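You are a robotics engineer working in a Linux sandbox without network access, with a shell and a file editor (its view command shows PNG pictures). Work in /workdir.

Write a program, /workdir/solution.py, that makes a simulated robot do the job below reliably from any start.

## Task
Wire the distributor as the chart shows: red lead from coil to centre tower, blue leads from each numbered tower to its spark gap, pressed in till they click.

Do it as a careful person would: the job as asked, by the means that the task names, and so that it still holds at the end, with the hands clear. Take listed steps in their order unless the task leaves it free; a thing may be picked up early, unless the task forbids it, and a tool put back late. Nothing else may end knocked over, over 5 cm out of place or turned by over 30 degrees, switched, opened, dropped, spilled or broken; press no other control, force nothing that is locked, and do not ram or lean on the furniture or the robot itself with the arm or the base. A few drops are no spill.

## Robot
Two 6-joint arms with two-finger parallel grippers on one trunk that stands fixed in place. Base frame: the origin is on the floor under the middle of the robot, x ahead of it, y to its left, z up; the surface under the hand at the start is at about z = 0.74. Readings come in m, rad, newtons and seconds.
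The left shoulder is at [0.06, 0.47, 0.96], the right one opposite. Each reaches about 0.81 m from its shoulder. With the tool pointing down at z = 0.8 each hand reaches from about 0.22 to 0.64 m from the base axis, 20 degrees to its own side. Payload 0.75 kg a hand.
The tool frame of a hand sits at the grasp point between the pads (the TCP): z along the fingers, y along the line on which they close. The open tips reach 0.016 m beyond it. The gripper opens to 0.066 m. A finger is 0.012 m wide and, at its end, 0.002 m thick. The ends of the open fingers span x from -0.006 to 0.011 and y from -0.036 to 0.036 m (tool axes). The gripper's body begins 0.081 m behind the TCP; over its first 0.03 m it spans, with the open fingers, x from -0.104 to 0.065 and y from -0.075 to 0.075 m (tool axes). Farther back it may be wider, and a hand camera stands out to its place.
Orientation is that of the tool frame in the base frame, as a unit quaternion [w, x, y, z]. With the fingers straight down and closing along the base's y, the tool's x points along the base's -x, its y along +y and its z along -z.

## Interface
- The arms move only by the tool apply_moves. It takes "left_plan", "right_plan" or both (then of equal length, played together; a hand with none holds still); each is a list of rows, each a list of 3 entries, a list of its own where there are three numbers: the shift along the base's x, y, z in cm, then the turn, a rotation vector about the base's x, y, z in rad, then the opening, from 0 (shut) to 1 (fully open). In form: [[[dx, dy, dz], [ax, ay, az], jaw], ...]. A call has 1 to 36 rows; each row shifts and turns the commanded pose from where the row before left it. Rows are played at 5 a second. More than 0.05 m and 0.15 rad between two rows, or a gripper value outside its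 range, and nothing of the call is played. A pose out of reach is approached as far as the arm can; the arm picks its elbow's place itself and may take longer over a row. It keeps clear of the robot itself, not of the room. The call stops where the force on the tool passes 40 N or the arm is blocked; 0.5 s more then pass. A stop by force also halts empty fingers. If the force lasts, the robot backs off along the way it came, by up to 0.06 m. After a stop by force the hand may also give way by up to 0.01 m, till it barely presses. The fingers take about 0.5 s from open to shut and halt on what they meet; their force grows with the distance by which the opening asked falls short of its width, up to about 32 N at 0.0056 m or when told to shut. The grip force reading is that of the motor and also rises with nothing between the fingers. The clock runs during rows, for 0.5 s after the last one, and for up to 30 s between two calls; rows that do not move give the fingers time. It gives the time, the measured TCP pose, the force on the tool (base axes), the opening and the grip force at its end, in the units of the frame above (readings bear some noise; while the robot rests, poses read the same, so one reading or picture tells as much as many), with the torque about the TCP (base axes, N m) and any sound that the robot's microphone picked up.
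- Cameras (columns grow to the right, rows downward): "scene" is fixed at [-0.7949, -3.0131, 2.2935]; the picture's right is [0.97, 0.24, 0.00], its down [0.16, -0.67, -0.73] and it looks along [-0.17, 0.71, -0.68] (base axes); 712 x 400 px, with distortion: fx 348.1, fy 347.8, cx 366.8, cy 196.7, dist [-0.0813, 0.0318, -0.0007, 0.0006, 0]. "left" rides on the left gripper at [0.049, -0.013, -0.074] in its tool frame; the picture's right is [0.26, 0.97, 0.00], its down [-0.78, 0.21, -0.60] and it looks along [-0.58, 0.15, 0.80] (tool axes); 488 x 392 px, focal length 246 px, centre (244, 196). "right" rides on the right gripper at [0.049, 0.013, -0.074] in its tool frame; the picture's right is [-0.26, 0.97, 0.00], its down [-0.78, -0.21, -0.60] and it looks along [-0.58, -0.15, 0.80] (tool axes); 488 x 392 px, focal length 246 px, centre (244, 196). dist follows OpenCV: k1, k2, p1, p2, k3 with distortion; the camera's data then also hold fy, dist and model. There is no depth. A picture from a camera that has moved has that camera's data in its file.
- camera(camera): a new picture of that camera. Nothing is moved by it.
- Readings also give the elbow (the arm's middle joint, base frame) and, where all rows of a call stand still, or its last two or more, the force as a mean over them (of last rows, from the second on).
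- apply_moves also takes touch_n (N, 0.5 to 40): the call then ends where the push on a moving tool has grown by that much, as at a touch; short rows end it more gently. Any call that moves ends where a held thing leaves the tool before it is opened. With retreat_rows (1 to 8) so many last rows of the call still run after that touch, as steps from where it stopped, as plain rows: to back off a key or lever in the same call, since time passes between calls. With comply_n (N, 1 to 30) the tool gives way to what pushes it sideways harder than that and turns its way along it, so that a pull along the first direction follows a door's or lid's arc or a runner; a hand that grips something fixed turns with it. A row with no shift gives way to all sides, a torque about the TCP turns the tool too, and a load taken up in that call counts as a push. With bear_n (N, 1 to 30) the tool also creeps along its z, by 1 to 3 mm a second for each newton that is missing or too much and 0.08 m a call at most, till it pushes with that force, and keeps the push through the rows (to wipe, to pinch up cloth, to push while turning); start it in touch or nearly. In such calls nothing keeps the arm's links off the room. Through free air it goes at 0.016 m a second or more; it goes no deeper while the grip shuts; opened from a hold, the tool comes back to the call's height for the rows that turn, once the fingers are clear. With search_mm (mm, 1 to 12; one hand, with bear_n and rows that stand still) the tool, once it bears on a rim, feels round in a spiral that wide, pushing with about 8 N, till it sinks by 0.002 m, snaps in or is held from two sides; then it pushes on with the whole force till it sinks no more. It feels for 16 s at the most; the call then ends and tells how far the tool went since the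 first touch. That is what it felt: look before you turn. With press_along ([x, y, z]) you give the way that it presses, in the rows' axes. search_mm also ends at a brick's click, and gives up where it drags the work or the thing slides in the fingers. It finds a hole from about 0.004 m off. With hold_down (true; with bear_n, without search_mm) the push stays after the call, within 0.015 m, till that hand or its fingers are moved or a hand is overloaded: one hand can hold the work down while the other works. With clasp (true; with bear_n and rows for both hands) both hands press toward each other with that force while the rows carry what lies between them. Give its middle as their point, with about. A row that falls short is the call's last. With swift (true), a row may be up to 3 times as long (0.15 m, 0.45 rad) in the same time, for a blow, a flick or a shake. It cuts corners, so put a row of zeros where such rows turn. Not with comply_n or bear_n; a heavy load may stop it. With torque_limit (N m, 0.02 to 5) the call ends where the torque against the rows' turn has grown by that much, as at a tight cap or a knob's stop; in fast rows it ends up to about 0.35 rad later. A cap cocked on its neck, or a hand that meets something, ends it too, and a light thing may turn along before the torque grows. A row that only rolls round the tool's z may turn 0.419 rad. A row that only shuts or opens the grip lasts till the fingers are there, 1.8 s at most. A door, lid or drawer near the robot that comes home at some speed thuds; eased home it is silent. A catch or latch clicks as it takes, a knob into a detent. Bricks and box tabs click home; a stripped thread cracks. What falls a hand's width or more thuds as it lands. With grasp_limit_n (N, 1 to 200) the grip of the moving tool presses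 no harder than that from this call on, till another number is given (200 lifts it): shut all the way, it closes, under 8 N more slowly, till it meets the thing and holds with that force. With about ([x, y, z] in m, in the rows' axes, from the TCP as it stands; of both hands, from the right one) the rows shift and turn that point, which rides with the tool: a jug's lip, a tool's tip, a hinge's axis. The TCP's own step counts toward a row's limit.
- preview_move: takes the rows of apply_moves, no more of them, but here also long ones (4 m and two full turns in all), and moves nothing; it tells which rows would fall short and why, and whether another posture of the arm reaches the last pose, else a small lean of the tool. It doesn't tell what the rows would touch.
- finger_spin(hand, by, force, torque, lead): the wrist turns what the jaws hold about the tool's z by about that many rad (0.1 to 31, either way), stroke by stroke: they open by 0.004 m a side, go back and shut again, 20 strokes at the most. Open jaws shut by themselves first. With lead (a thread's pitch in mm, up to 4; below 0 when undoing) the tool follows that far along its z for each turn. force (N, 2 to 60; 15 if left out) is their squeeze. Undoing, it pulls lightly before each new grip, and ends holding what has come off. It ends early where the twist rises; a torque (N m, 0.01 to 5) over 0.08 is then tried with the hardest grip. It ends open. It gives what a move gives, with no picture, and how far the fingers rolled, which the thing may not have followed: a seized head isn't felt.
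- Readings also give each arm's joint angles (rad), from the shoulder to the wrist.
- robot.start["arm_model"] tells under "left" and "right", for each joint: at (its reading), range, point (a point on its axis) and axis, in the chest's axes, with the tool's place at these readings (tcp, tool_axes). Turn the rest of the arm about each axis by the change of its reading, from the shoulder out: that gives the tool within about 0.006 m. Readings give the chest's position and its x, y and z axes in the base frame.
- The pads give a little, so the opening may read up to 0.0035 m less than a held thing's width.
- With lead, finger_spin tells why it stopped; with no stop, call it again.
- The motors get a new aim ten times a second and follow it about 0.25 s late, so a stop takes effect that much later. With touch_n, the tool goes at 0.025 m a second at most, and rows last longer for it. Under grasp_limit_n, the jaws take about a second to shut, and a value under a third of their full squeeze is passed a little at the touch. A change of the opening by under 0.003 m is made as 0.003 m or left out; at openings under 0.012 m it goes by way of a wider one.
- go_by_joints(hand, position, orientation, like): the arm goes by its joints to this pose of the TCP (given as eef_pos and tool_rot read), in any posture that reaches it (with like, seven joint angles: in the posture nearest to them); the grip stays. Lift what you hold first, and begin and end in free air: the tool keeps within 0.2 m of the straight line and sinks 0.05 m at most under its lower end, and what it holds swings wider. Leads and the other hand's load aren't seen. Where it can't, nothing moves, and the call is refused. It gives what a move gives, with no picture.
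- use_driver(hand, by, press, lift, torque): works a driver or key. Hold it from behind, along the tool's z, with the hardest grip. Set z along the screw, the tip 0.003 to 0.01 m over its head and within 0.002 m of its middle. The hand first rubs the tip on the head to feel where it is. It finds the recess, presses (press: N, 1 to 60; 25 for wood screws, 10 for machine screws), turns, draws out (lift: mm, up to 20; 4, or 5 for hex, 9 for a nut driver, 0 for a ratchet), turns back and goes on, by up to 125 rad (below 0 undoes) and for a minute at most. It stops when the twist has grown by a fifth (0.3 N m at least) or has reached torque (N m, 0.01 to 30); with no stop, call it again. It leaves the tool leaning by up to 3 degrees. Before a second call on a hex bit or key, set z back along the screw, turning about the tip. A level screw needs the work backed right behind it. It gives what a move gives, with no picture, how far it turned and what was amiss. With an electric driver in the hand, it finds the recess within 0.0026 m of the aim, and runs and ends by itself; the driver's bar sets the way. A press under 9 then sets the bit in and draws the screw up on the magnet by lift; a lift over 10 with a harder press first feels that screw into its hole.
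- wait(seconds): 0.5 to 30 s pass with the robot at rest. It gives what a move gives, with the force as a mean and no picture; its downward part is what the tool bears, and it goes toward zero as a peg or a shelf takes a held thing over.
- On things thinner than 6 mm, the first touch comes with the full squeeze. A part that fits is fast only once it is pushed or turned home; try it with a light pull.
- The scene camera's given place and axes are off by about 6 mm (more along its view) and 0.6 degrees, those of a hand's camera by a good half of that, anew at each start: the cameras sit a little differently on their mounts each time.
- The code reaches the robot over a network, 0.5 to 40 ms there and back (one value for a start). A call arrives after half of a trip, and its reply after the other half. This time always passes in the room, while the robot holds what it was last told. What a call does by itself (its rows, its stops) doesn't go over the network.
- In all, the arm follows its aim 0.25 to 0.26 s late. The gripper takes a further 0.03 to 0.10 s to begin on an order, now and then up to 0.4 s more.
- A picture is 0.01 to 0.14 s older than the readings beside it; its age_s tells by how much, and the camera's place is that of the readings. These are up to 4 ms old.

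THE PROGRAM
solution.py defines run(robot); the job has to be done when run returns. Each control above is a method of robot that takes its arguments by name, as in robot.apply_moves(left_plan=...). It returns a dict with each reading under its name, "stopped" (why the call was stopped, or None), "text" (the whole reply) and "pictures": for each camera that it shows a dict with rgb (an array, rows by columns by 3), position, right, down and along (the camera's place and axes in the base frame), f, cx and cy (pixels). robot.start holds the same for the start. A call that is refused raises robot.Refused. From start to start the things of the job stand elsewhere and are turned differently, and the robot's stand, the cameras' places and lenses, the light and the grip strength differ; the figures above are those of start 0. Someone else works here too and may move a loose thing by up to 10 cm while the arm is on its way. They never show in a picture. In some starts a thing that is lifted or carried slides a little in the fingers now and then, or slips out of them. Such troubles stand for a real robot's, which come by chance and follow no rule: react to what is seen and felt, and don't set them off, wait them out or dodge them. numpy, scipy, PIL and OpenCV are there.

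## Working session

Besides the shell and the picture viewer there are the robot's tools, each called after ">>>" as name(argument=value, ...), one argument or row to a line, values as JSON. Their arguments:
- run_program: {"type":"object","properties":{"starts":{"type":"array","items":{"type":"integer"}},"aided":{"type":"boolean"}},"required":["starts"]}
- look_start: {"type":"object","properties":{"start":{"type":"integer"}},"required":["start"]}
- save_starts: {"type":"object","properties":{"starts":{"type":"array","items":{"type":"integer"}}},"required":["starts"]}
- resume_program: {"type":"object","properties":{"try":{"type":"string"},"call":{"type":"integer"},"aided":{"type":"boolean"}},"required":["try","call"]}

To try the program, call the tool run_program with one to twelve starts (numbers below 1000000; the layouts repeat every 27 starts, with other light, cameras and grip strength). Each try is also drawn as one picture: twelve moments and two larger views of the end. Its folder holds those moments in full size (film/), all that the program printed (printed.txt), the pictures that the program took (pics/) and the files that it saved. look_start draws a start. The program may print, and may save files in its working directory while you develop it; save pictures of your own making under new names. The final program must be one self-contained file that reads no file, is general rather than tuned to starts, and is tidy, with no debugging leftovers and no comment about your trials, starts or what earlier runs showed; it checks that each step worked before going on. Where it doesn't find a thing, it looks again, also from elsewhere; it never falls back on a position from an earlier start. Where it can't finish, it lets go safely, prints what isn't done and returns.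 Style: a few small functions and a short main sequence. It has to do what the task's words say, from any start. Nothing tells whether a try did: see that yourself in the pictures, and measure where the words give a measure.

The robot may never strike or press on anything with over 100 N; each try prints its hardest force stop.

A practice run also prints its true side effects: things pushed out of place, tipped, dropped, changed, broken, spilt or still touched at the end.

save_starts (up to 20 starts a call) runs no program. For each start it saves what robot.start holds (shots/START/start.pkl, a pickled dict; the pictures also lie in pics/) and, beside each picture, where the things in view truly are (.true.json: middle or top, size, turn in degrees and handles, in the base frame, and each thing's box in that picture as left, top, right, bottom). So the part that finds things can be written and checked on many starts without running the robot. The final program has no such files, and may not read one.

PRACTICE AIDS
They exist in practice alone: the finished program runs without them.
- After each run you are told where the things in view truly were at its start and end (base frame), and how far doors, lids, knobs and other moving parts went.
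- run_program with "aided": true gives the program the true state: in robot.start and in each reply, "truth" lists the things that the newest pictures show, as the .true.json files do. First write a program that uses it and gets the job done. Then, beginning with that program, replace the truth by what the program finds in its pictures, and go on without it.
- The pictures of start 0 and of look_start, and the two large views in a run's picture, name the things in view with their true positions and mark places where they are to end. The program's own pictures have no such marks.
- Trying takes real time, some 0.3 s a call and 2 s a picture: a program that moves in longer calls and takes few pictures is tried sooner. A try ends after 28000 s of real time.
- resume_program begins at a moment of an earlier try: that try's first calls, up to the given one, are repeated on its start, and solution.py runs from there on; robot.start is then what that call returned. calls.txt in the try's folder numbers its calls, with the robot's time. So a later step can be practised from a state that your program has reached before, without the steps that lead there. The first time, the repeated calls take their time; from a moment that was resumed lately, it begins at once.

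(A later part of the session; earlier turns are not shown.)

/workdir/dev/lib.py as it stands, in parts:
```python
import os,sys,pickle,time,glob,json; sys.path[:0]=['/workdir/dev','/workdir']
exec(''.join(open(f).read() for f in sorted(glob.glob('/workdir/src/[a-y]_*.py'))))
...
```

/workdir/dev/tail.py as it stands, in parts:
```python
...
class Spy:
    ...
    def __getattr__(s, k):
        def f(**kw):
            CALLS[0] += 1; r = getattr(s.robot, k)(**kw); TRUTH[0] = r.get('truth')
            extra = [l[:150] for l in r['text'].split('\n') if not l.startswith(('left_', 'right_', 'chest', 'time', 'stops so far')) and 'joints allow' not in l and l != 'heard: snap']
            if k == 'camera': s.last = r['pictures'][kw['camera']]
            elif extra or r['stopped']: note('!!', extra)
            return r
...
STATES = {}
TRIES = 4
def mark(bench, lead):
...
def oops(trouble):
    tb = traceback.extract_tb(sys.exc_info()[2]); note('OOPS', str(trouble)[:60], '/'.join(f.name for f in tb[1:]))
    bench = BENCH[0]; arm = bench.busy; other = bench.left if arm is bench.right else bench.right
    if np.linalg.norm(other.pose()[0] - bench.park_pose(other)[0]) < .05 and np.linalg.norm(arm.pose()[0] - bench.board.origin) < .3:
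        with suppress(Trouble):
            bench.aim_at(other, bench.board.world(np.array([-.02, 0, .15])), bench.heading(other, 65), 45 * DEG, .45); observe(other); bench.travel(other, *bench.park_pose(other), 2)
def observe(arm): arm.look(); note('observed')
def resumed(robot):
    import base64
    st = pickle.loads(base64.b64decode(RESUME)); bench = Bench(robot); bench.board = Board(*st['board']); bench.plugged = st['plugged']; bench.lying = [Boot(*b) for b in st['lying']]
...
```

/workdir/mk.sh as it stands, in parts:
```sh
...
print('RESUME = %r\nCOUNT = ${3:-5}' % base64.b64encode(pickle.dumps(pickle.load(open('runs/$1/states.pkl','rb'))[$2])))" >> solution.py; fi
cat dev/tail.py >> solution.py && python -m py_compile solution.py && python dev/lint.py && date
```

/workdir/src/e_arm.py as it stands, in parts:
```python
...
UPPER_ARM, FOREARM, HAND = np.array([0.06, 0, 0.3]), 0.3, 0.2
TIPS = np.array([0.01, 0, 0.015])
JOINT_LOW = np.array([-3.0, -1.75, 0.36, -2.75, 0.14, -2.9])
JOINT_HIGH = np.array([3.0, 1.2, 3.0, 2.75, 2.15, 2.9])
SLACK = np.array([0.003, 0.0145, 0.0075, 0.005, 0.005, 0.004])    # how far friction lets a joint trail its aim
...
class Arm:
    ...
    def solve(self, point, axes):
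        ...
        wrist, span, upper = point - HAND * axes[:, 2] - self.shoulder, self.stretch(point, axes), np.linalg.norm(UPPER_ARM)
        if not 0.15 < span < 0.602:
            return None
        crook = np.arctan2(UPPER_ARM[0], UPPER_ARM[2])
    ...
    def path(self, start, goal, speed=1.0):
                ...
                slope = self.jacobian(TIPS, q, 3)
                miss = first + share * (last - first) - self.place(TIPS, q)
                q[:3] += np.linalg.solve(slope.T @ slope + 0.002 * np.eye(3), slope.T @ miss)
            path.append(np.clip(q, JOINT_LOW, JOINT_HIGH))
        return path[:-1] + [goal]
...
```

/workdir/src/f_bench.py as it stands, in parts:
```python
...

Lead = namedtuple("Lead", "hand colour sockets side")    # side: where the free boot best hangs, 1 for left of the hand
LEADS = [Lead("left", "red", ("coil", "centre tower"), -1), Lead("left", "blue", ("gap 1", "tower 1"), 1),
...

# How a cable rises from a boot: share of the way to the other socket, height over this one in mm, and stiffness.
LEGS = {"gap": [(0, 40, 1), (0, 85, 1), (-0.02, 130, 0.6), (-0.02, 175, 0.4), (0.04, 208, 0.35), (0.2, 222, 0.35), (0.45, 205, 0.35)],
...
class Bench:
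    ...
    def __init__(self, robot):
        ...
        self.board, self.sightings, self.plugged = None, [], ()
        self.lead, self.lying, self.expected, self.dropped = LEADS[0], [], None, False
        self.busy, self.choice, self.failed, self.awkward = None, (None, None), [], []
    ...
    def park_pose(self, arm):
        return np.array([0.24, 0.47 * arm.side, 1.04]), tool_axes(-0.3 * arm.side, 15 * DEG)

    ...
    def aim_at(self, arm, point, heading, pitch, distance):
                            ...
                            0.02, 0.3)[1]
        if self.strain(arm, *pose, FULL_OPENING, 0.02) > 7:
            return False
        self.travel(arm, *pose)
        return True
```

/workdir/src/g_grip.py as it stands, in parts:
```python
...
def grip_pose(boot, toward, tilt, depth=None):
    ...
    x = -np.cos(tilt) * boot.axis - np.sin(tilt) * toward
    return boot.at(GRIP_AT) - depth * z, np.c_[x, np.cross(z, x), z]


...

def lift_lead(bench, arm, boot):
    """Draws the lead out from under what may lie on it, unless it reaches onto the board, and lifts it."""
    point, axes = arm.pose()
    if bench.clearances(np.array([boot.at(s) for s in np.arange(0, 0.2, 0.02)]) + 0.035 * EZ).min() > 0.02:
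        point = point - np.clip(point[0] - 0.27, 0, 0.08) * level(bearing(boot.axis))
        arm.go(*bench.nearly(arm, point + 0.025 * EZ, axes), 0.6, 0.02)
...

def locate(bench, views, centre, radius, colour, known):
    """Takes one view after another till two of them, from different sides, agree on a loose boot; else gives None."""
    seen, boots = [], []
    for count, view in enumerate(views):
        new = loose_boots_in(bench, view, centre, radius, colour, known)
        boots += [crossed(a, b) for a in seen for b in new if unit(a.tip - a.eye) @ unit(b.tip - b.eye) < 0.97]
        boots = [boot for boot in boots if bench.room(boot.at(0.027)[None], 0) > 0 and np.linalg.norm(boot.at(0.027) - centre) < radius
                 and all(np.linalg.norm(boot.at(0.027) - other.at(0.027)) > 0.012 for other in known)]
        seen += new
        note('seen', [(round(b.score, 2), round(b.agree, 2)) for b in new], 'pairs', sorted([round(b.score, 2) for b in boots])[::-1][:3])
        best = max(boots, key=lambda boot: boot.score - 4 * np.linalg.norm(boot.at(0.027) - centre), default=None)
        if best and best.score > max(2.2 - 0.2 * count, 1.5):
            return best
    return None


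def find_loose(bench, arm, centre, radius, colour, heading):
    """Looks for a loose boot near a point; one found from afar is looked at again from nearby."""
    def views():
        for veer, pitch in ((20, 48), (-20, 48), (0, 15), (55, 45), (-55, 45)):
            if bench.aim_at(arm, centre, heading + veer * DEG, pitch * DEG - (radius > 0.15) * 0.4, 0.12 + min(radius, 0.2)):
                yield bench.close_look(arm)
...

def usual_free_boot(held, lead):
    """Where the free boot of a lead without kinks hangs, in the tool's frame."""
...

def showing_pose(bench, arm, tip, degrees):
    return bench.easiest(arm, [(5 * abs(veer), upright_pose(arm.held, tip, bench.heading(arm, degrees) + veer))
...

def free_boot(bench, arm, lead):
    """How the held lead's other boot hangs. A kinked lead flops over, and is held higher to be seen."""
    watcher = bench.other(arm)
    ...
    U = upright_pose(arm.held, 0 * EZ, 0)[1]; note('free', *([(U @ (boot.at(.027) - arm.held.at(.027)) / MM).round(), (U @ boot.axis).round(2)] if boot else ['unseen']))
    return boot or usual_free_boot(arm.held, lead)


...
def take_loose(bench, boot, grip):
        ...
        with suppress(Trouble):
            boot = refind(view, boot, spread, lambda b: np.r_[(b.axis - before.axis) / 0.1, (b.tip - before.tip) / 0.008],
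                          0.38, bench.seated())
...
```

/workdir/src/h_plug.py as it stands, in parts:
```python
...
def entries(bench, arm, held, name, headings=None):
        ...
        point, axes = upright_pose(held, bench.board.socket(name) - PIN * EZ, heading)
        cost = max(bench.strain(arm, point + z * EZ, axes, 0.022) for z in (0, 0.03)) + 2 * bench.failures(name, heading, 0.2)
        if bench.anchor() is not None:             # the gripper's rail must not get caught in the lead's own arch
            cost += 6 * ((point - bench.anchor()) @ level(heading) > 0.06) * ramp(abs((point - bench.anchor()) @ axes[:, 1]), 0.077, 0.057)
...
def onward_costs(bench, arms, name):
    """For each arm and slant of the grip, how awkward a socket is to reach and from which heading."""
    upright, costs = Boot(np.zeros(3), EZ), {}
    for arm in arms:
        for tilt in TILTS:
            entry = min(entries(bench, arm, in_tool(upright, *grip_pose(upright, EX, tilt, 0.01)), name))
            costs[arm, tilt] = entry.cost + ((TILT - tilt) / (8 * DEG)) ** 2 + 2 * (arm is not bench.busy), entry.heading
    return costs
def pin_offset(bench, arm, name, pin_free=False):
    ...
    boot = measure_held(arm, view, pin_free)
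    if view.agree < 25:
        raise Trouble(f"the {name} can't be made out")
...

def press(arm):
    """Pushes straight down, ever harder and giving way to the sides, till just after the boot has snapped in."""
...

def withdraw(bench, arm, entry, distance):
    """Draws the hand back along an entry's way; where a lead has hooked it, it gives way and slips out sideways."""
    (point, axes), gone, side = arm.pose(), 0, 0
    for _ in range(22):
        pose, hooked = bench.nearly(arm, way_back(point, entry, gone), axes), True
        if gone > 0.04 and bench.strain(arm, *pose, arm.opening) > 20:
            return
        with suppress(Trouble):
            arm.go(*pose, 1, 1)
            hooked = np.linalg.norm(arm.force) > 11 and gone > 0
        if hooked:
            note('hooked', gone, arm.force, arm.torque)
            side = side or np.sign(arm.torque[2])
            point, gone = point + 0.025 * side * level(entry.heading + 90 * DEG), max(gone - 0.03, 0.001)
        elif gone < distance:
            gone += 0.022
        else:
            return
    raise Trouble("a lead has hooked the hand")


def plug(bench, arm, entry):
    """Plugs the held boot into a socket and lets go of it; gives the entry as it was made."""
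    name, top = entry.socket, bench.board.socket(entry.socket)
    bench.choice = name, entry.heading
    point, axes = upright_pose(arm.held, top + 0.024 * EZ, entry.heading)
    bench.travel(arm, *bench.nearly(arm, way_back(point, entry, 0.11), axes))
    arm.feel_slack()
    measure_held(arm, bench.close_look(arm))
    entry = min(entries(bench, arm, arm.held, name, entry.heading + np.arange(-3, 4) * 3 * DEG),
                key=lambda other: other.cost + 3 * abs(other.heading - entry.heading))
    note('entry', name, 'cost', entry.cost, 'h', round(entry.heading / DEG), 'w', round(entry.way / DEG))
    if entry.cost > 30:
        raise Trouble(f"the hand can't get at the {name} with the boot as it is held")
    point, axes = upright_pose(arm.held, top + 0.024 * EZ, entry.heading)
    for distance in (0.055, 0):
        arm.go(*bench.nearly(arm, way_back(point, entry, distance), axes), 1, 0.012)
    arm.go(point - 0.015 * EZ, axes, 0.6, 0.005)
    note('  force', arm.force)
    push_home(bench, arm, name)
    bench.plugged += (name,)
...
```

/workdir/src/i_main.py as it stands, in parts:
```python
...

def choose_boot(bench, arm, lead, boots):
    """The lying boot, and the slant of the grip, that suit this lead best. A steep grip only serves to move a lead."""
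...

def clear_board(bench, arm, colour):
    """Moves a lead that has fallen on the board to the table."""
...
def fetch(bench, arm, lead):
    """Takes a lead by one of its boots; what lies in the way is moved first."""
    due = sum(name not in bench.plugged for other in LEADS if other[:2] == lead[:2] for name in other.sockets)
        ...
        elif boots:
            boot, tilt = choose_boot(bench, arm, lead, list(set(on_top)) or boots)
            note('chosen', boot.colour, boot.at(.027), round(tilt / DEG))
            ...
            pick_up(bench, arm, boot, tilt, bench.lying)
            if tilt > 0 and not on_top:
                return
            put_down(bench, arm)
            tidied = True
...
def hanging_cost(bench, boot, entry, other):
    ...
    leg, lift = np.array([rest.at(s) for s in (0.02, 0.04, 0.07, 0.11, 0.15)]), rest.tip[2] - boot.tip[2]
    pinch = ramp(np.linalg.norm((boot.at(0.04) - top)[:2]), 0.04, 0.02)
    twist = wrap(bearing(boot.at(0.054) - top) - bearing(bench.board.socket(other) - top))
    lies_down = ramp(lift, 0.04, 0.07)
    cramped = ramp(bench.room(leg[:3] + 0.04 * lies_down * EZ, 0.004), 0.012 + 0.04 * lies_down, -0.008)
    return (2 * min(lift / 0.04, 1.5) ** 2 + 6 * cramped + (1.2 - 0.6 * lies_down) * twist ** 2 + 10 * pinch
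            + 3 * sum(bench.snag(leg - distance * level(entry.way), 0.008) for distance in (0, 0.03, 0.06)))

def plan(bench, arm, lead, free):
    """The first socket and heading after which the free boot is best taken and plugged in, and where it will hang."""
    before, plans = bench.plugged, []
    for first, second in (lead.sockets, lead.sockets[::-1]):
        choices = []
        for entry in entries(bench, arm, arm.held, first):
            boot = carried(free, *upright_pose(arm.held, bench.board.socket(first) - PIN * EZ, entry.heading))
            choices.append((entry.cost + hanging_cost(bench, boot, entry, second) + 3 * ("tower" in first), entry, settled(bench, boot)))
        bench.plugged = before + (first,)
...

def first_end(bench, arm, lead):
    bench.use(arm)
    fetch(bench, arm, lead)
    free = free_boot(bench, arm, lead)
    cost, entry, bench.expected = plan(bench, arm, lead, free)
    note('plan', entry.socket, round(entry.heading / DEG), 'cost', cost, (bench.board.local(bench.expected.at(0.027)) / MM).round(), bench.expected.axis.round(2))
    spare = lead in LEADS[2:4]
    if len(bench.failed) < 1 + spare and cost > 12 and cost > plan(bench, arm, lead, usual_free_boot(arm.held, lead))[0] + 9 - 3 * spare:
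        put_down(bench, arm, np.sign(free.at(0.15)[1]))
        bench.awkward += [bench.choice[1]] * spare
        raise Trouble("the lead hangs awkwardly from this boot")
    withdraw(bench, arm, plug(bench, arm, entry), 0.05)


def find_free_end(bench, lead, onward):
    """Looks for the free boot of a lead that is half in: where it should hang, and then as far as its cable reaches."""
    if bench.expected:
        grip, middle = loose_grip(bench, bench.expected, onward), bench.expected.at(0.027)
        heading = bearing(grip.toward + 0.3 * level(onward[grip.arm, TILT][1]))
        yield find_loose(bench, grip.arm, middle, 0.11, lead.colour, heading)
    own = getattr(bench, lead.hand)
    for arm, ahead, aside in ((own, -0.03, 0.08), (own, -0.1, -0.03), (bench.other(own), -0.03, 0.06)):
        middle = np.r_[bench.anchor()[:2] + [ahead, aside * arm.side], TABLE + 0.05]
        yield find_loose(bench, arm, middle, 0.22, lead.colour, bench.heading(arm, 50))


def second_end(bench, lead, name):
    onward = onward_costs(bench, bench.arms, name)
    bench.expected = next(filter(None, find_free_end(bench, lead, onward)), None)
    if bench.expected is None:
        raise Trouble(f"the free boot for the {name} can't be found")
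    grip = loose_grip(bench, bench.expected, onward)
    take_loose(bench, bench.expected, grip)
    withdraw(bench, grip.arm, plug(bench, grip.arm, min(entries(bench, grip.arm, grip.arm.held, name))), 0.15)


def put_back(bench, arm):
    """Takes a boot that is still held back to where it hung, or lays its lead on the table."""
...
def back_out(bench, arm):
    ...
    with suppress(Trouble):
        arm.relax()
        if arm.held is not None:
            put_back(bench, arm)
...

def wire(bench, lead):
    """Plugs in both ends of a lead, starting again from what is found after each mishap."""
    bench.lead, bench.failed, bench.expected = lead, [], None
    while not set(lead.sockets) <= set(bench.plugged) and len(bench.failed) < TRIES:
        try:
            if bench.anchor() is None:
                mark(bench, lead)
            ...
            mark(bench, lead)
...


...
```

View /workdir/pics/a.png

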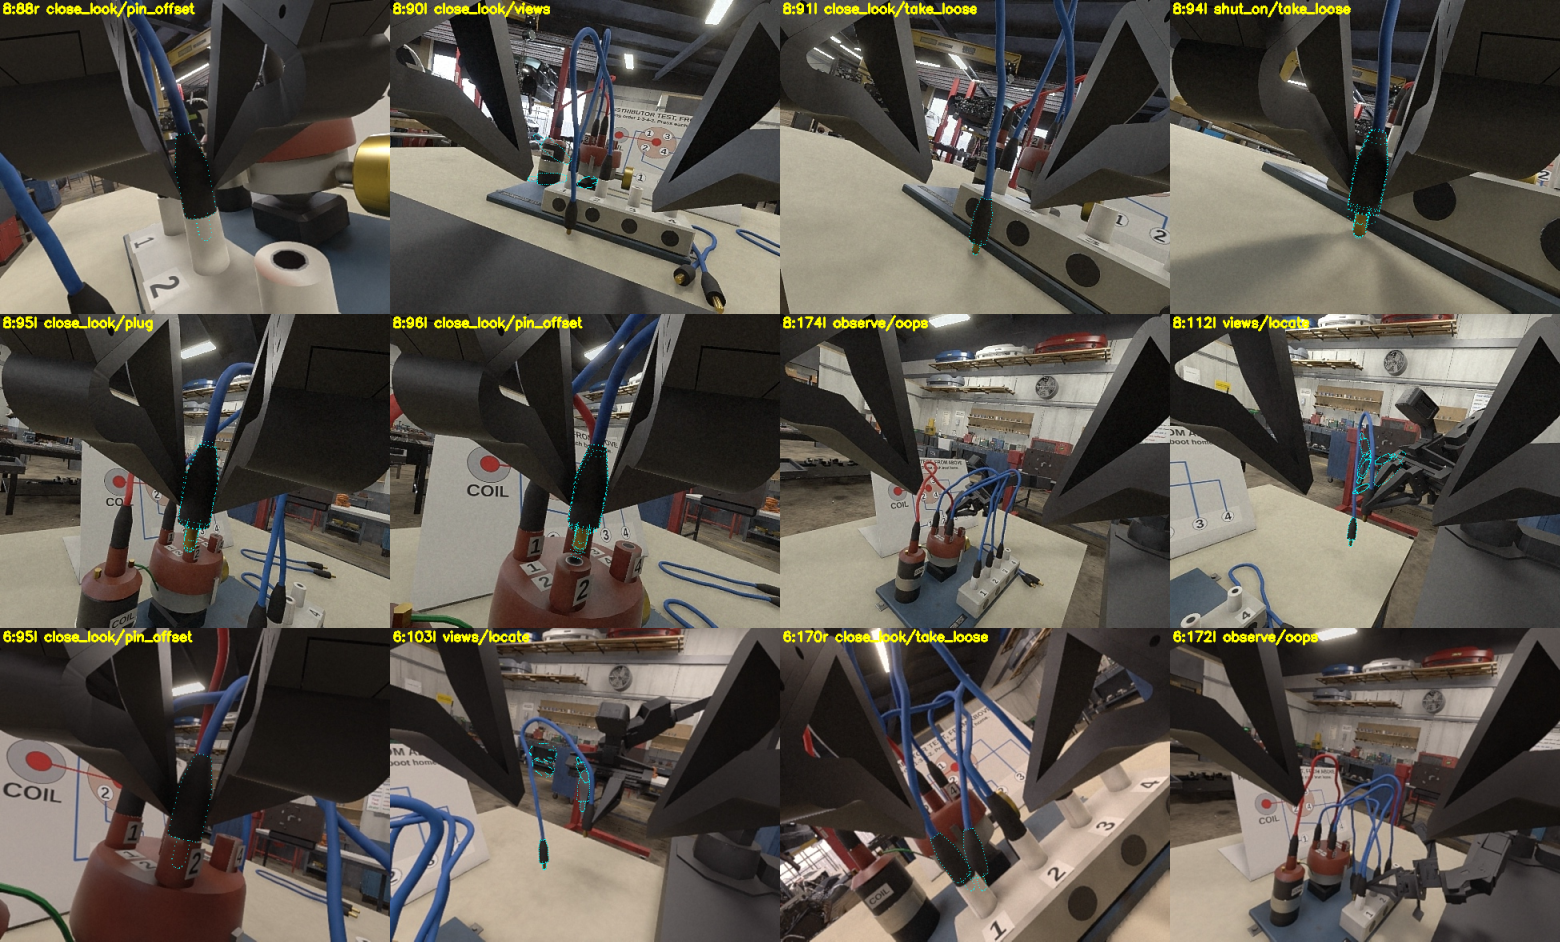

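```bash
cd /workdir && cp -r src src_old8 && cat > /tmp/e1.py <<'E'
import sys; sys.path.insert(0,'/workdir/dev')
from ed import *
# --- arm: keep the wrist off the shoulder
sub(E,'TIPS = np.array([0.01, 0, 0.015])\n','TIPS = np.array([0.01, 0, 0.015])\nFOLDED = 0.12                                                     # any nearer, the wrist would meet the shoulder\n')
sub(E,'        if not 0.15 < span < 0.602:\n','        if span > 0.602 or np.hypot(*wrist[:2]) < FOLDED:\n')
sub(E,'''self.place(TIPS, q)
                q[:3] +=''','''self.place(TIPS, q)
                miss += max(FOLDED - (self.place(-HAND * EZ, q) + miss - self.shoulder) @ level(q[0]), 0) * level(q[0])
                q[:3] +=''')
sub(F,'np.array([0.24, 0.47 * arm.side, 1.04])','np.array([0.26, 0.47 * arm.side, 1.04])')
between(F,'Lead = namedtuple','# How a cable rises','''Lead = namedtuple("Lead", "hand colour sockets")
LEADS = [Lead("left", "red", ("coil", "centre tower")),
         *[Lead("left" if n == 1 else "right", "blue", (f"gap {n}", f"tower {n}")) for n in (1, 2, 3, 4)]]

''')
sub(F,'''        if self.strain(arm, *pose, FULL_OPENING, 0.02) > 7:
            return False
        self.travel(arm, *pose)
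        return True''','''        with suppress(Trouble):
            if self.strain(arm, *pose, FULL_OPENING, 0.02) < 7:
                self.travel(arm, *pose)
                return True
        return False''')
between(G,'def usual_free_boot','def showing_pose','''def usual_grip(tilt=TILT):
    """A boot as it is meant to sit in the fingers, in the tool's frame."""
    upright = Boot(np.zeros(3), EZ)
    return in_tool(upright, *grip_pose(upright, EX, tilt, 0.01))


def usual_free_boot(held, colour, side):
    """Where the free boot of a lead without kinks hangs, in the tool's frame; side is 1 for left of the hand."""
    aside, drop = (0.045, 0.03) if colour == "red" else (0.058, 0.08)
    return Boot(held.tip + aside * side * EY - drop * held.axis, held.axis + 0.2 * side * EY, colour)


''')
sub(G,'def free_boot(bench, arm, lead):\n    """How the held lead\'s other boot hangs.','def free_boot(bench, arm):\n    """How the held lead\'s other boot hangs, or None.')
sub(G,'    return boot or usual_free_boot(arm.held, lead)\n','    return boot\n')
sub(H,'    upright, costs = Boot(np.zeros(3), EZ), {}\n','    costs = {}\n')
sub(H,'in_tool(upright, *grip_pose(upright, EX, tilt, 0.01))','usual_grip(tilt)')
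sub(H,'((TILT - tilt) / (8 * DEG)) ** 2 + 2 * (arm is not bench.busy), entry.heading','0.7 * ((TILT - tilt) / (8 * DEG)) ** 2 + (arm is not bench.busy), entry.heading')
sub(H,'''        if bench.anchor() is not None:             # the''','''        cost += 4 * ramp(arm.stretch(point, axes), 0.57, 0.6)
        if bench.anchor() is not None:             # the''')
sub(I,'def plan(bench, arm, lead, free):','def plan(bench, arm, held, free):')
sub(I,'''    for first, second in (lead.sockets, lead.sockets[::-1]):
        choices = []
        for entry in entries(bench, arm, arm.held, first):
            boot = carried(free, *upright_pose(arm.held,''','''    for first, second in (bench.lead.sockets, bench.lead.sockets[::-1]):
        choices = []
        for entry in entries(bench, arm, held, first):
            boot = carried(free, *upright_pose(held,''')
sub(I,'3 * ("tower" in first)','6 * ("tower" in first)')
sub(I,'(1.2 - 0.6 * lies_down) * twist ** 2','0.6 * twist ** 2')
E
python /tmp/e1.py; cat > dev/t_plan2.py <<'E'
from lib import *
class R:
    start={f'{n}_{k}':v for n in('left','right') for k,v in (('width',.066),('joint angles',[0,0,0,1,0,1,0]),('contact_force',[0,0,0]),('wrist_torque',[0,0,0]))}
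up=Boot(np.zeros(3),EZ)
def show(b,a,lead,free):
    c,e,B=plan(b,a,a.held,free); b.plugged+=(e.socket,); other=[n for n in lead.sockets if n!=e.socket][0]; on=onward_costs(b,b.arms,other); g=loose_grip(b,B,on); b.plugged=b.plugged[:-1]; o=on[g.arm,g.tilt]
    return f'{c:.0f} {e.socket[0]+e.socket[-1]} h{e.heading/DEG:.0f} e{e.cost:.0f} B{",".join(map(str,(b.board.local(B.at(.027))/MM).round().astype(int)))} {g.arm.name[0]}{bearing(g.toward)/DEG:.0f} t{g.tilt/DEG:.0f} {g.cost-o[0]:.0f} > {o[1]/DEG:.0f} {o[0]:.0f}'
if __name__=='__main__':
  for x,y in ((.38,-.07),(.38,.04),(.38,.14),(.43,-.01),(.43,.09),(.48,-.07),(.48,.04),(.48,.14)):
    b=Bench(R); b.board=Board(x,y,0); print('#',x,y)
    for i,lead in enumerate(LEADS):
        b.lead=lead; a=b.busy=getattr(b,lead.hand); a.held=usual_grip()
        if str(i) in sys.argv[1]: print(' | '.join(show(b,a,lead,usual_free_boot(a.held,lead.colour,side)) for side in (1,-1)))
        b.plugged+=lead.sockets
E
cd dev; python t_plan2.py 1234
```

```text
# 0.38 -0.07
6 g1 h-35 e0 B-27,80,43 l-25 t30 0 > -35 4 | 10 g1 h5 e0 B-58,-35,107 l-13 t30 1 > -35 4
13 t2 h70 e2 B-35,59,74 l-43 t38 1 > -5 1 | 13 g2 h45 e2 B-19,-70,43 r113 t38 3 > -10 5
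12 g3 h0 e0 B-64,-15,151 r40 t38 5 > 95 1 | 2 g3 h80 e0 B-1,-89,43 r89 t38 0 > 95 1
14 t4 h115 e3 B-33,-38,74 r114 t30 4 > 90 1 | 3 g4 h115 e0 B-6,-104,43 r102 t30 0 > 100 2
# 0.38 0.04
6 g1 h-40 e0 B-23,76,43 l-72 t30 1 > -30 4 | 10 g1 h5 e0 B-58,-35,107 l-13 t30 1 > -30 4
13 t2 h70 e3 B-35,59,74 l-31 t38 1 > 10 1 | 11 g2 h45 e0 B-19,-70,43 r107 t38 2 > 75 7
15 t3 h100 e1 B10,-22,150 r78 t30 1 > 90 1 | 2 g3 h80 e0 B-1,-89,43 r89 t38 0 > 95 1
14 t4 h115 e3 B-33,-38,74 r114 t30 4 > 90 1 | 3 g4 h115 e0 B-6,-104,43 r102 t30 0 > 100 2
# 0.38 0.14
9 g1 h-30 e0 B-32,83,43 l-61 t38 0 > -60 7 | 14 g1 h5 e0 B-58,-35,107 l-13 t30 0 > -25 7
14 t2 h70 e2 B-35,59,74 l-97 t38 3 > 10 1 | 12 g2 h45 e0 B-19,-70,43 r107 t38 2 > 75 8
20 t3 h75 e1 B11,5,150 r83 t38 4 > 90 0 | 3 g3 h85 e0 B-1,-84,43 r78 t38 0 > 75 1
10 g4 h105 e0 B-125,-147,27 r108 t38 4 > 95 2 | 3 g4 h115 e0 B-6,-104,43 r102 t30 0 > 100 2
# 0.43 -0.01
6 g1 h-30 e0 B-32,83,43 l-13 t30 1 > -30 4 | 11 g1 h5 e0 B-58,-35,107 l-13 t30 1 > -30 4
12 t2 h65 e2 B-33,64,74 l-31 t38 1 > 10 1 | 13 g2 h45 e2 B-19,-70,43 r107 t38 2 > 75 7
11 g3 h105 e0 B-125,-94,27 r-78 t38 5 > 95 1 | 2 g3 h80 e0 B-1,-89,43 r89 t38 0 > 95 1
8 g4 h80 e0 B-126,-120,27 r-79 t38 5 > 100 2 | 3 g4 h115 e0 B-6,-104,43 r102 t30 0 > 100 2
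# 0.43 0.09
9 g1 h-35 e0 B-27,80,43 l-60 t30 1 > -30 6 | 13 g1 h5 e0 B-58,-35,107 l-13 t30 1 > -30 6
11 g2 h5 e0 B-69,38,135 l-67 t30 1 > -55 2 | 12 g2 h45 e1 B-19,-70,43 r107 t38 2 > 75 7
16 g3 h65 e3 B-121,-51,27 r83 t38 8 > 80 1 | 2 g3 h80 e0 B-1,-89,43 r84 t38 0 > 80 1
10 g4 h105 e0 B-125,-147,27 r102 t38 4 > 95 2 | 3 g4 h115 e0 B-6,-104,43 r102 t30 0 > 100 2
# 0.48 -0.07
6 g1 h-35 e0 B-27,80,43 l-25 t30 0 > -30 4 | 10 g1 h5 e0 B-58,-35,107 l-19 t30 1 > -30 4
9 g2 h75 e0 B-125,-9,27 l-43 t38 0 > -30 5 | 14 g2 h55 e2 B-12,-61,43 r89 t38 3 > -10 5
6 g3 h70 e0 B-123,-56,27 r36 t38 2 > 95 1 | 2 g3 h80 e0 B-1,-89,43 r89 t38 0 > 95 1
6 g4 h75 e0 B-125,-115,27 r-43 t38 2 > 100 2 | 3 g4 h115 e0 B-6,-104,43 r102 t30 0 > 100 2
# 0.48 0.04
9 g1 h-30 e0 B-32,83,43 l-61 t38 0 > -60 7 | 13 g1 h-70 e0 B-123,6,27 l-37 t38 1 > -60 7
9 g2 h100 e0 B-126,-36,27 l-43 t38 0 > -60 4 | 15 g2 h45 e4 B-19,-70,43 r107 t38 2 > 75 7
5 g3 h70 e0 B-123,-56,27 r36 t38 1 > 75 1 | 3 g3 h80 e0 B-1,-89,43 r78 t38 0 > 75 1
6 g4 h70 e0 B-123,-109,27 r36 t38 1 > 95 2 | 4 g4 h105 e0 B-3,-115,43 r96 t30 0 > 95 2
# 0.48 0.14
7 g1 h-55 e0 B-12,64,43 l-49 t30 0 > -45 5 | 12 g1 h5 e0 B-58,-35,107 l-13 t30 1 > -45 5
8 g2 h75 e0 B-125,-9,27 l42 t38 2 > -55 3 | 15 g2 h80 e0 B-1,-36,43 l36 t38 9 > -55 3
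16 g3 h75 e0 B-125,-62,27 r54 t30 3 > 60 10 | 10 g3 h80 e0 B-1,-89,43 r89 t22 0 > 65 8
11 g4 h70 e1 B-123,-109,27 l36 t38 1 > -5 8 | 11 g4 h110 e0 B-4,-109,43 r90 t22 0 > 85 9
```

```bash
cd /workdir/dev && cat > t_g3.py <<'E'
from t_plan2 import *
for x,y in ((.38,-.07),(.38,.04),(.38,.14),(.43,-.01),(.43,.09)):
    b=Bench(R); b.board=Board(x,y,0); b.lead=LEADS[2]; b.plugged=LEADS[0].sockets+LEADS[1].sockets; a=b.busy=b.right; held=usual_grip(); print('#',x,y)
    for h in (45,75,105):
        e=next(entries(b,a,held,'gap 2',[h*DEG])); B=carried(usual_free_boot(held,'blue',1),*upright_pose(held,b.board.socket('gap 2')-PIN*EZ,e.heading)); hc=hanging_cost(b,B,e,'tower 2'); B=settled(b,B); b.plugged+=('gap 2',); out=[]
        for g in range(-105,60,15):
            p,ax=grip_pose(B,level(g*DEG),TILT); q=b.left.solve(p,ax)
            if q is not None: out.append(f'{g}:{b.strain(b.left,p,ax,.028,.009):.0f}/{b.strain(b.left,p-.06*ax[:,2],ax,.034,.009):.0f}(r{b.room(*b.left.balls(p,ax,.028))/MM:.0f} q{q[3]:.1f})')
        b.plugged=b.plugged[:-1]; print(h,f'e{e.cost:.1f} hc{hc:.1f}',(b.board.local(B.at(.027))/MM).round().astype(int),*out)
E
python t_g3.py; python - <<'E'
import pickle
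d=pickle.load(open('/workdir/shots/0/start.pkl','rb'))
for j in d['arm_model']['left']['joints'] if 'joints' in d['arm_model']['left'] else d['arm_model']['left']: print(j if not isinstance(j,dict) else (j['range'],j['axis']))
E
```

```text
# 0.38 -0.07
45 e1.9 hc5.2 [-108   20   27] -105:24/0(r-6 q-1.9) -45:115/52(r-25 q2.3) -30:121/52(r-26 q1.9) -15:121/52(r-26 q1.5) 0:121/52(r-26 q1.2) 15:121/52(r-26 q1.1)
75 e0.1 hc3.4 [-125   -9   27] -105:31/0(r-8 q-1.9) -60:70/53(r-17 q2.5) -45:121/52(r-26 q2.0) -30:121/52(r-26 q1.7) -15:121/52(r-26 q1.4) 0:121/52(r-26 q1.2)
105 e0.1 hc5.0 [-125  -41   27] -105:42/1(r-11 q-1.4) -90:50/14(r-12 q-2.2) -75:53/26(r-13 q2.7) -60:48/52(r-13 q2.1) -45:121/52(r-26 q1.7) -30:121/52(r-26 q1.5) -15:121/52(r-26 q1.3)
# 0.38 0.04
45 e0.3 hc5.2 [-108   20   27] -15:121/52(r-26 q1.8) 0:121/52(r-26 q1.4) 15:121/52(r-26 q1.2) 30:91/52(r-21 q1.0) 45:48/52(r-13 q0.8)
75 e1.2 hc3.4 [-125   -9   27] -45:121/52(r-26 q2.3) -30:121/52(r-26 q1.9) -15:121/52(r-26 q1.6) 0:121/52(r-26 q1.3) 15:121/52(r-26 q1.1) 30:121/52(r-26 q0.9) 45:121/53(r-26 q0.8)
105 e0.1 hc5.0 [-125  -41   27] -105:42/1(r-11 q-1.8) -60:49/53(r-13 q2.5) -45:121/52(r-26 q2.1) -30:121/52(r-26 q1.7) -15:121/52(r-26 q1.5) 0:121/52(r-26 q1.2) 15:121/52(r-26 q1.1) 30:121/100(r-26 q0.9)
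# 0.38 0.14
45 e0.2 hc5.2 [-108   20   27] 30:91/52(r-21 q1.1) 45:48/52(r-13 q0.9)
75 e4.2 hc3.4 [-125   -9   27] 0:121/52(r-26 q1.5) 15:121/52(r-26 q1.2) 30:121/52(r-26 q1.0) 45:121/52(r-26 q0.8)
105 e0.1 hc5.0 [-125  -41   27] -45:121/52(r-26 q2.4) -30:121/52(r-26 q2.0) -15:121/52(r-26 q1.6) 0:121/52(r-26 q1.4) 15:121/52(r-26 q1.1) 30:121/52(r-26 q1.0) 45:121/52(r-26 q0.8)
# 0.43 -0.01
45 e1.8 hc5.2 [-108   20   27] -105:24/0(r-6 q-1.8) -30:55/48(r-15 q2.2) -15:90/52(r-21 q1.7) 0:69/52(r-17 q1.4) 15:43/52(r-12 q1.2) 30:13/41(r-2 q1.0) 45:15/100(r-4 q0.8)
75 e0.1 hc3.4 [-125   -9   27] -105:31/0(r-8 q-1.8) -45:46/48(r-13 q2.4) -30:109/52(r-24 q1.9) -15:115/52(r-25 q1.6) 0:109/52(r-24 q1.3) 15:92/52(r-22 q1.1)
105 e0.1 hc5.0 [-125  -41   27] -105:42/1(r-11 q-1.5) -90:30/0(r-7 q-2.1) -60:2/42(r7 q2.5) -45:24/48(r-7 q2.1) -30:69/52(r-17 q1.7) -15:92/52(r-22 q1.4) 0:109/52(r-24 q1.2)
# 0.43 0.09
45 e1.2 hc5.2 [-108   20   27] -105:24/0(r-6 q-1.7) 0:69/52(r-17 q1.6) 15:43/52(r-12 q1.3) 30:13/41(r-2 q1.1) 45:15/22(r-4 q0.9)
75 e1.3 hc3.4 [-125   -9   27] -105:31/0(r-8 q-1.8) -30:109/52(r-24 q2.2) -15:115/52(r-25 q1.8) 0:109/52(r-24 q1.5) 15:92/52(r-22 q1.2) 30:69/52(r-17 q1.0) 45:24/48(r-7 q0.9)
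105 e0.1 hc5.0 [-125  -41   27] -105:42/1(r-11 q-1.7) -45:24/48(r-7 q2.4) -30:69/52(r-17 q2.0) -15:92/52(r-22 q1.7) 0:109/52(r-24 q1.4) 15:115/52(r-25 q1.2) 30:109/52(r-24 q1.0) 45:46/100(r-13 q0.9)
at
range
point
axis
slides
tcp
tool_axes
```

```bash
cd /workdir && cat > /tmp/e2.py <<'E'
import sys; sys.path.insert(0,'/workdir/dev')
from ed import *
sub(F,'self.lead, self.lying, self.expected, self.dropped = LEADS[0], [], None, False','self.lead, self.lying, self.expected, self.doubtful, self.dropped = LEADS[0], [], None, None, False')
# --- looking
between(G,'def locate(','def find_loose','''def locate(bench, views, centre, radius, colour, known):
    """Takes one view after another till two of them agree on a loose boot; else gives a plain single sighting, or None."""
    def best(boots, least):
        boots = [boot for boot in boots if boot.score > least and np.linalg.norm(boot.at(0.027) - centre) < radius
                 and bench.room(boot.at(0.027)[None], 0) > 0
                 and all(np.linalg.norm(boot.at(0.027) - other.at(0.027)) > 0.012 for other in known)]
        return max(boots, key=lambda boot: boot.score - 4 * np.linalg.norm(boot.at(0.027) - centre), default=None)

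    seen, pairs = [], []
    for count, view in enumerate(views):
        new = loose_boots_in(bench, view, centre, radius, colour, known)
        pairs += [crossed(a, b) for a in seen for b in new if unit(a.tip - a.eye) @ unit(b.tip - b.eye) < 0.97]
        seen += new
        note('seen', [(round(b.score, 2), round(b.agree, 2)) for b in new], 'pairs', sorted([round(b.score, 2) for b in pairs])[::-1][:3])
        boot = best(pairs, max(2.4 - 0.2 * count, 1.6))
        if boot:
            return boot
    return best(seen, 1.2)


''')
sub(G,'(b.tip - before.tip) / 0.008],','(b.tip - before.tip) / (0.7 * spread)],')
sub(G,'''def lift_lead(bench, arm, boot):
    """Draws the lead out from under what may lie on it, unless it reaches onto the board, and lifts it."""
    point, axes = arm.pose()
    if bench.clearances(np.array([boot.at(s) for s in np.arange(0, 0.2, 0.02)]) + 0.035 * EZ).min() > 0.02:
''','''def draped(bench, boot):
    """Whether a lying boot's lead may reach onto the board."""
    return bench.clearances(np.array([boot.at(s) for s in np.arange(0, 0.2, 0.02)]) + 0.035 * EZ).min() < 0.02


def lift_lead(bench, arm, boot):
    """Draws the lead out from under what may lie on it, unless it could catch on a post, and lifts it."""
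    point, axes = arm.pose()
    if not draped(bench, boot):
''')
# --- plugging
sub(H,'view.agree < 25','view.agree < 10')
sub(H,'''            arm.relax()
            arm.shift((0.005''','''            if attempt == 0:
                arm.relax()
            arm.shift((0.005''')
sub(H,'2 * bench.failures(name, heading, 0.2)','3 * bench.failures(name, heading, 0.2)')
between(H,'def press(arm):','def withdraw','''def press(arm, most):
    """Pushes straight down, ever harder and giving way to the sides, till just after the boot has snapped in."""
    start, snaps, forces = arm.q, arm.snaps, []
    with suppress(Trouble):
        for _ in range(16):
            last = arm.snaps > snaps
            step = arm.jacobian(arm.held.tip).T @ np.r_[0.5 * arm.force[:2], np.clip(arm.force[2] - most, -4, 0)] / STIFFNESS
            step[3:] += 0.3 * (start - arm.q)[3:]
            arm.command([step / 2] * 2)
            forces.append(f'{arm.force[2]:.0f}/{np.hypot(*arm.force[:2]):.0f}/{(arm.pose(start)[0] - arm.pose()[0])[2] / MM:.0f}' + '*' * (arm.snaps > snaps))
            if last or arm.pose(start)[0][2] - arm.pose()[0][2] > 0.018:
                break
    arm.relax()
    note('  press', *forces)


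def grip_higher(arm):
    """Moves the fingers back up a boot that stands in its socket, if they have slid down it."""
    short = 0.006 - (TIPS - arm.held.at(PIN)) @ arm.held.axis
    if short > 0.002:
        note('higher', short / MM)
        arm.grip(0.021)
        before = arm.pose()[0]
        arm.shift(short * EZ)
        arm.held = Boot(arm.held.tip - (arm.pose()[0] - before)[2] * arm.held.axis, arm.held.axis, arm.held.colour)
        arm.grip(0)


def push_home(bench, arm, name):
    """Enters and presses till the boot has been heard to snap in and is seen to sit deep, or is seen to sit on its post."""
    snaps, (offset, spin) = arm.snaps, pin_offset(bench, arm, name, True)
    for most in (30, 34, 36, 37):
        if offset[2] > -6 * MM or np.hypot(*offset[:2]) > 9 * MM:
            offset, spin = enter(bench, arm, name)
        else:
            grip_higher(arm)
        if np.linalg.norm(spin) > 1.2 * DEG:
            arm.lean(spin, arm.held.tip)
        press(arm, most)
        offset, spin = pin_offset(bench, arm, name)
        if offset[2] < (-10 if arm.snaps > snaps else -13) * MM and np.hypot(*offset[:2]) < 9 * MM and (arm.snaps > snaps or most > 30):
            return
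    raise Trouble(f"the boot did not snap into the {name}")


''')
between(H,'def withdraw','','''def withdraw(bench, arm, entry, distance):
    """Draws the hand back along an entry's way; where a lead has hooked it, it gives way and slips out sideways."""
    (point, axes), gone, side, sidesteps = arm.pose(), 0, 0, 0
    while sidesteps < 5:
        pose, hooked = bench.nearly(arm, way_back(point, entry, gone), axes), True
        if gone > 0.04 and bench.strain(arm, *pose, arm.opening) > 20:
            return
        with suppress(Trouble):
            arm.go(*pose, 1, 1)
            hooked = np.linalg.norm(arm.force) > 11 and gone > 0
        if hooked:
            note('hooked', gone, arm.force, arm.torque)
            side, sidesteps = side or np.sign(arm.torque[2]), sidesteps + 1
            point, gone = point + 0.025 * side * level(entry.heading + 90 * DEG), max(gone - 0.03, 0.001)
        elif gone < distance:
            gone += 0.022
        else:
            return
    raise Trouble("a lead has hooked the hand")


def bring(bench, arm, entry):
    """Carries the held boot to just above a socket; gives the entry as it was made."""
    name, top = entry.socket, bench.board.socket(entry.socket)
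    point, axes = upright_pose(arm.held, top + 0.024 * EZ, entry.heading)
    bench.travel(arm, *bench.nearly(arm, way_back(point, entry, 0.11), axes))
    arm.feel_slack()
    measure_held(arm, bench.close_look(arm))
    entry = min(entries(bench, arm, arm.held, name, entry.heading + np.arange(-3, 4) * 3 * DEG),
                key=lambda other: other.cost + 3 * abs(other.heading - entry.heading))
    note('entry', name, 'cost', entry.cost, 'h', round(entry.heading / DEG), 'w', round(entry.way / DEG))
    if entry.cost > 30:
        raise Trouble(f"the hand can't get at the {name} with the boot as it is held")
    point, axes = upright_pose(arm.held, top + 0.024 * EZ, entry.heading)
    for distance in (0.055, 0):
        arm.go(*bench.nearly(arm, way_back(point, entry, distance), axes), 1, 0.012)
    arm.go(point - 0.015 * EZ, axes, 0.6, 0.005)
    note('  force', arm.force)
    return entry


def plug(bench, arm, entry):
    """Plugs the held boot into a socket, lets go of it and draws back."""
    bench.choice = entry.socket, entry.heading
    if np.linalg.norm(arm.place(arm.held.at(0.008)) - bench.board.socket(entry.socket)) > 0.012:
        entry = bring(bench, arm, entry)
    bench.doubtful = arm, entry
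    push_home(bench, arm, entry.socket)
    bench.plugged, bench.doubtful = bench.plugged + (entry.socket,), None
    arm.release(0.024)
    withdraw(bench, arm, entry, 0.15 if bench.anchor() is None else 0.05)

''')
# --- one lead
between(I,'def choose_boot','def clear_board','''def usual_costs(bench, arm):
    """How awkward a lead without kinks is to plug in, for each side on which its free boot may hang; 0 is for unknown."""
    costs = {side: plan(bench, arm, usual_grip(), usual_free_boot(usual_grip(), bench.lead.colour, side))[0] for side in (1, -1)}
    return {**costs, 0: max(costs.values())}


def choose_boot(bench, arm, boots):
    """The lying boot that suits the lead best, the side of its fellow and the slant of the grip. A steep grip only serves to move a lead."""
    lies, costs = how_they_lie(boots), usual_costs(bench, arm)
    tilts = {0: 9, -20 * DEG: 10, **{tilt: cost for (_, tilt), (cost, _) in onward_costs(bench, [arm], bench.lead.sockets[0]).items()}}
    choices = []
    for boot in boots:
        side, bend, untidy = lies[boot]
        cost = (min(costs[side] - min(costs.values()), 4) + 8 * ramp(-side * bend, 3 * DEG, 9 * DEG) + 0.5 * untidy + 6 * boot.clutter
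                + 4 * (1 - boot.agree) + 8 * boot.tip[0] + 10 * abs(boot.tip[1] - bench.board.origin[1]) - 6 * draped(bench, boot)
                + 4 * bench.failures("boot", boot.tip, 0.025) + sum(5 * (np.linalg.norm(boot.tip - tip) < 0.09) for tip in bench.awkward)
                + 30 * (arm is bench.left and boot.colour == "blue" and boot.tip[1] < bench.board.origin[1]))
        choices += [(cost + extra, table_grip(boot, tilt), boot, side, tilt) for tilt, extra in tilts.items()]
    note([(b.colour, b.at(.027)[:2], round(bearing(b.axis) / DEG), b.clutter, int(lies[b].side), round(lies[b].bend / DEG), lies[b].untidy) for b in boots])
    return bench.easiest(arm, choices, 0.004, 0, 0.028)[2:]


''')
sub(I,'what lies in the way is moved first."""','what lies in the way is moved first. Gives the side of its other boot."""')
sub(I,'boot, tilt = choose_boot(bench, arm, lead, list','boot, side, tilt = choose_boot(bench, arm, list')
sub(I,'''not on_top:
                return
''','''not on_top:
                return side
''')
sub(I,'    pinch = ramp(np.linalg.norm((boot.at(0.04) - top)[:2]), 0.04, 0.02)\n','    pinch = max(ramp(np.hypot(*(boot.at(0.04) - bench.board.socket(name))[:2]), 0.04, 0.02) for name in (entry.socket, *bench.plugged))\n')
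sub(I,'6 * ("tower" in first)','9 * first.startswith("tower") + 3 * first.startswith("centre")')
between(I,'def first_end','def find_free_end','''def first_end(bench, arm, lead):
    bench.use(arm)
    side = fetch(bench, arm, lead)
    free = free_boot(bench, arm) or usual_free_boot(arm.held, lead.colour, side or arm.side)
    cost, entry, bench.expected = plan(bench, arm, arm.held, free)
    note('plan', entry.socket, round(entry.heading / DEG), 'cost', cost, (bench.board.local(bench.expected.at(0.027)) / MM).round(), bench.expected.axis.round(2))
    spare = lead in LEADS[2:4]
    if len(bench.failed) < 1 + spare and cost > 12 and cost > min(usual_costs(bench, arm).values()) + 9 - 3 * spare:
        put_down(bench, arm, np.sign(free.at(0.15)[1]))
        bench.awkward += [bench.choice[1]] * spare
        raise Trouble("the lead hangs awkwardly from this boot")
    plug(bench, arm, entry)


def take_and_plug(bench, boot, name):
    grip = loose_grip(bench, boot, onward_costs(bench, bench.arms, name))
    take_loose(bench, boot, grip)
    plug(bench, grip.arm, min(entries(bench, grip.arm, grip.arm.held, name)))


def resume(bench, arm, entry):
    """Looks whether a mishap has left the boot standing in its socket, and if so presses it home."""
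    boot = find_loose(bench, arm, bench.board.socket(entry.socket) + 0.018 * EZ, 0.025, bench.lead.colour, entry.heading)
    if boot:
        take_and_plug(bench, boot, entry.socket)
    bench.doubtful = None


''')
between(I,'def second_end','def put_back','''def second_end(bench, lead, name):
    boot = next(filter(None, find_free_end(bench, lead, onward_costs(bench, bench.arms, name))), None)
    if boot is None:
        raise Trouble(f"the free boot for the {name} can't be found")
    bench.expected = boot
    take_and_plug(bench, boot, name)


''')
between(I,'def wire','def inspect','''def wire(bench, lead):
    """Plugs in both ends of a lead, starting again from what is found after each mishap."""
    bench.lead, bench.failed, bench.expected = lead, [], None
    while empty := [name for name in lead.sockets if name not in bench.plugged]:
        if len(bench.failed) == TRIES:
            raise Trouble(f"the lead from the {lead.sockets[0]} to the {lead.sockets[1]} won't go in")
        try:
            mark(bench, lead)
            if bench.doubtful:
                resume(bench, *bench.doubtful)
            elif len(empty) == 2:
                first_end(bench, getattr(bench, lead.hand), lead)
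            else:
                second_end(bench, lead, *empty)
            if bench.anchor() is None:
                bench.park(bench.busy)
        except Trouble as trouble:
            oops(trouble)
            back_out(bench, bench.busy)


''')
sub(G,'0.12 + min(radius, 0.2)','0.12 + np.clip(radius, 0.07, 0.2)')
sub('dev/tail.py','TRIES = 4','TRIES = 6')
sub('dev/tail.py',"note('OOPS', str(trouble)[:60], '/'.join(f.name for f in tb[1:]))","note('OOPS', str(trouble)[:60], '/'.join(f.name for f in tb[1:])); A = BENCH[0].busy; note('  at', (BENCH[0].board.local(A.pose()[0]) / MM).round(), A.pose()[1][:, 2], A.q.round(2), A.force, A.torque)")
sub('dev/tail.py',"elif extra or r['stopped']: note('!!', extra)","elif extra or r['stopped']: note('!!', 'snap' in r['text'], [e.replace('out of reach, approached as far as the arm can', 'oor').replace('(the readings are from after the stop)', '') for e in extra])")
sub('dev/tail.py',"l[:150] for l in r['text']","l[:260] for l in r['text']")
E
python /tmp/e2.py && ./mk.sh && cd dev && python t_plan2.py 02 | paste - - - | cut -c1-260
```

```text
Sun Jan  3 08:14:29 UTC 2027
# 0.38 -0.07	3 cl h-95 e0 B99,114,127 l-79 t38 2 > 0 0 | 1 cl h-70 e0 B1,101,127 l-1 t38 0 > 0 0	16 t2 h70 e2 B-35,59,74 l-43 t38 1 > -5 1 | 13 g2 h45 e2 B-19,-70,43 r113 t38 3 > -10 5
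# 0.38 0.04	3 cl h-95 e0 B99,114,127 l-79 t38 2 > 10 0 | 1 cl h-60 e0 B5,93,127 l11 t38 0 > 10 0	16 t2 h70 e3 B-35,59,74 l-31 t38 1 > 10 1 | 11 g2 h45 e0 B-19,-70,43 r107 t38 2 > 75 7
# 0.38 0.14	3 cl h-95 e0 B99,114,127 l-79 t38 2 > 10 0 | 1 cl h-50 e0 B10,86,127 l11 t38 0 > 10 0	17 t2 h70 e2 B-35,59,74 l-97 t38 3 > 10 1 | 12 g2 h45 e0 B-19,-70,43 r107 t38 2 > 75 8
# 0.43 -0.01	3 cl h-95 e0 B99,114,127 l-79 t38 2 > 10 0 | 1 cl h-60 e0 B5,93,127 l11 t38 0 > 10 0	15 t2 h65 e2 B-33,64,74 l-31 t38 1 > 10 1 | 13 g2 h45 e2 B-19,-70,43 r107 t38 2 > 75 7
# 0.43 0.09	3 cl h-95 e0 B99,114,127 l-79 t38 2 > 10 0 | 1 cl h-50 e0 B10,86,127 l11 t38 0 > 10 0	15 t2 h65 e2 B-33,64,74 l-19 t38 1 > 10 1 | 12 g2 h45 e1 B-19,-70,43 r107 t38 2 > 75 7
# 0.48 -0.07	3 cl h-95 e0 B99,114,127 l-79 t38 2 > -20 0 | 1 cl h-60 e0 B5,93,127 l-19 t38 0 > -20 0	9 g2 h75 e0 B-125,-9,27 l-43 t38 0 > -30 5 | 14 g2 h55 e2 B-12,-61,43 r89 t38 3 > -10 5
# 0.48 0.04	3 cl h-95 e0 B99,114,127 l-79 t38 2 > 10 0 | 1 cl h-55 e0 B7,89,127 l11 t38 0 > 10 0	9 g2 h100 e0 B-126,-36,27 l-43 t38 0 > -60 4 | 15 g2 h45 e4 B-19,-70,43 r107 t38 2 > 75 7
# 0.48 0.14	3 cl h-95 e0 B99,114,127 l-79 t38 2 > 10 0 | 1 cl h-45 e0 B13,82,127 l11 t38 0 > 10 0	8 g2 h75 e0 B-125,-9,27 l42 t38 2 > -55 3 | 15 g2 h80 e0 B-1,-36,43 l36 t38 9 > -55 3
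```

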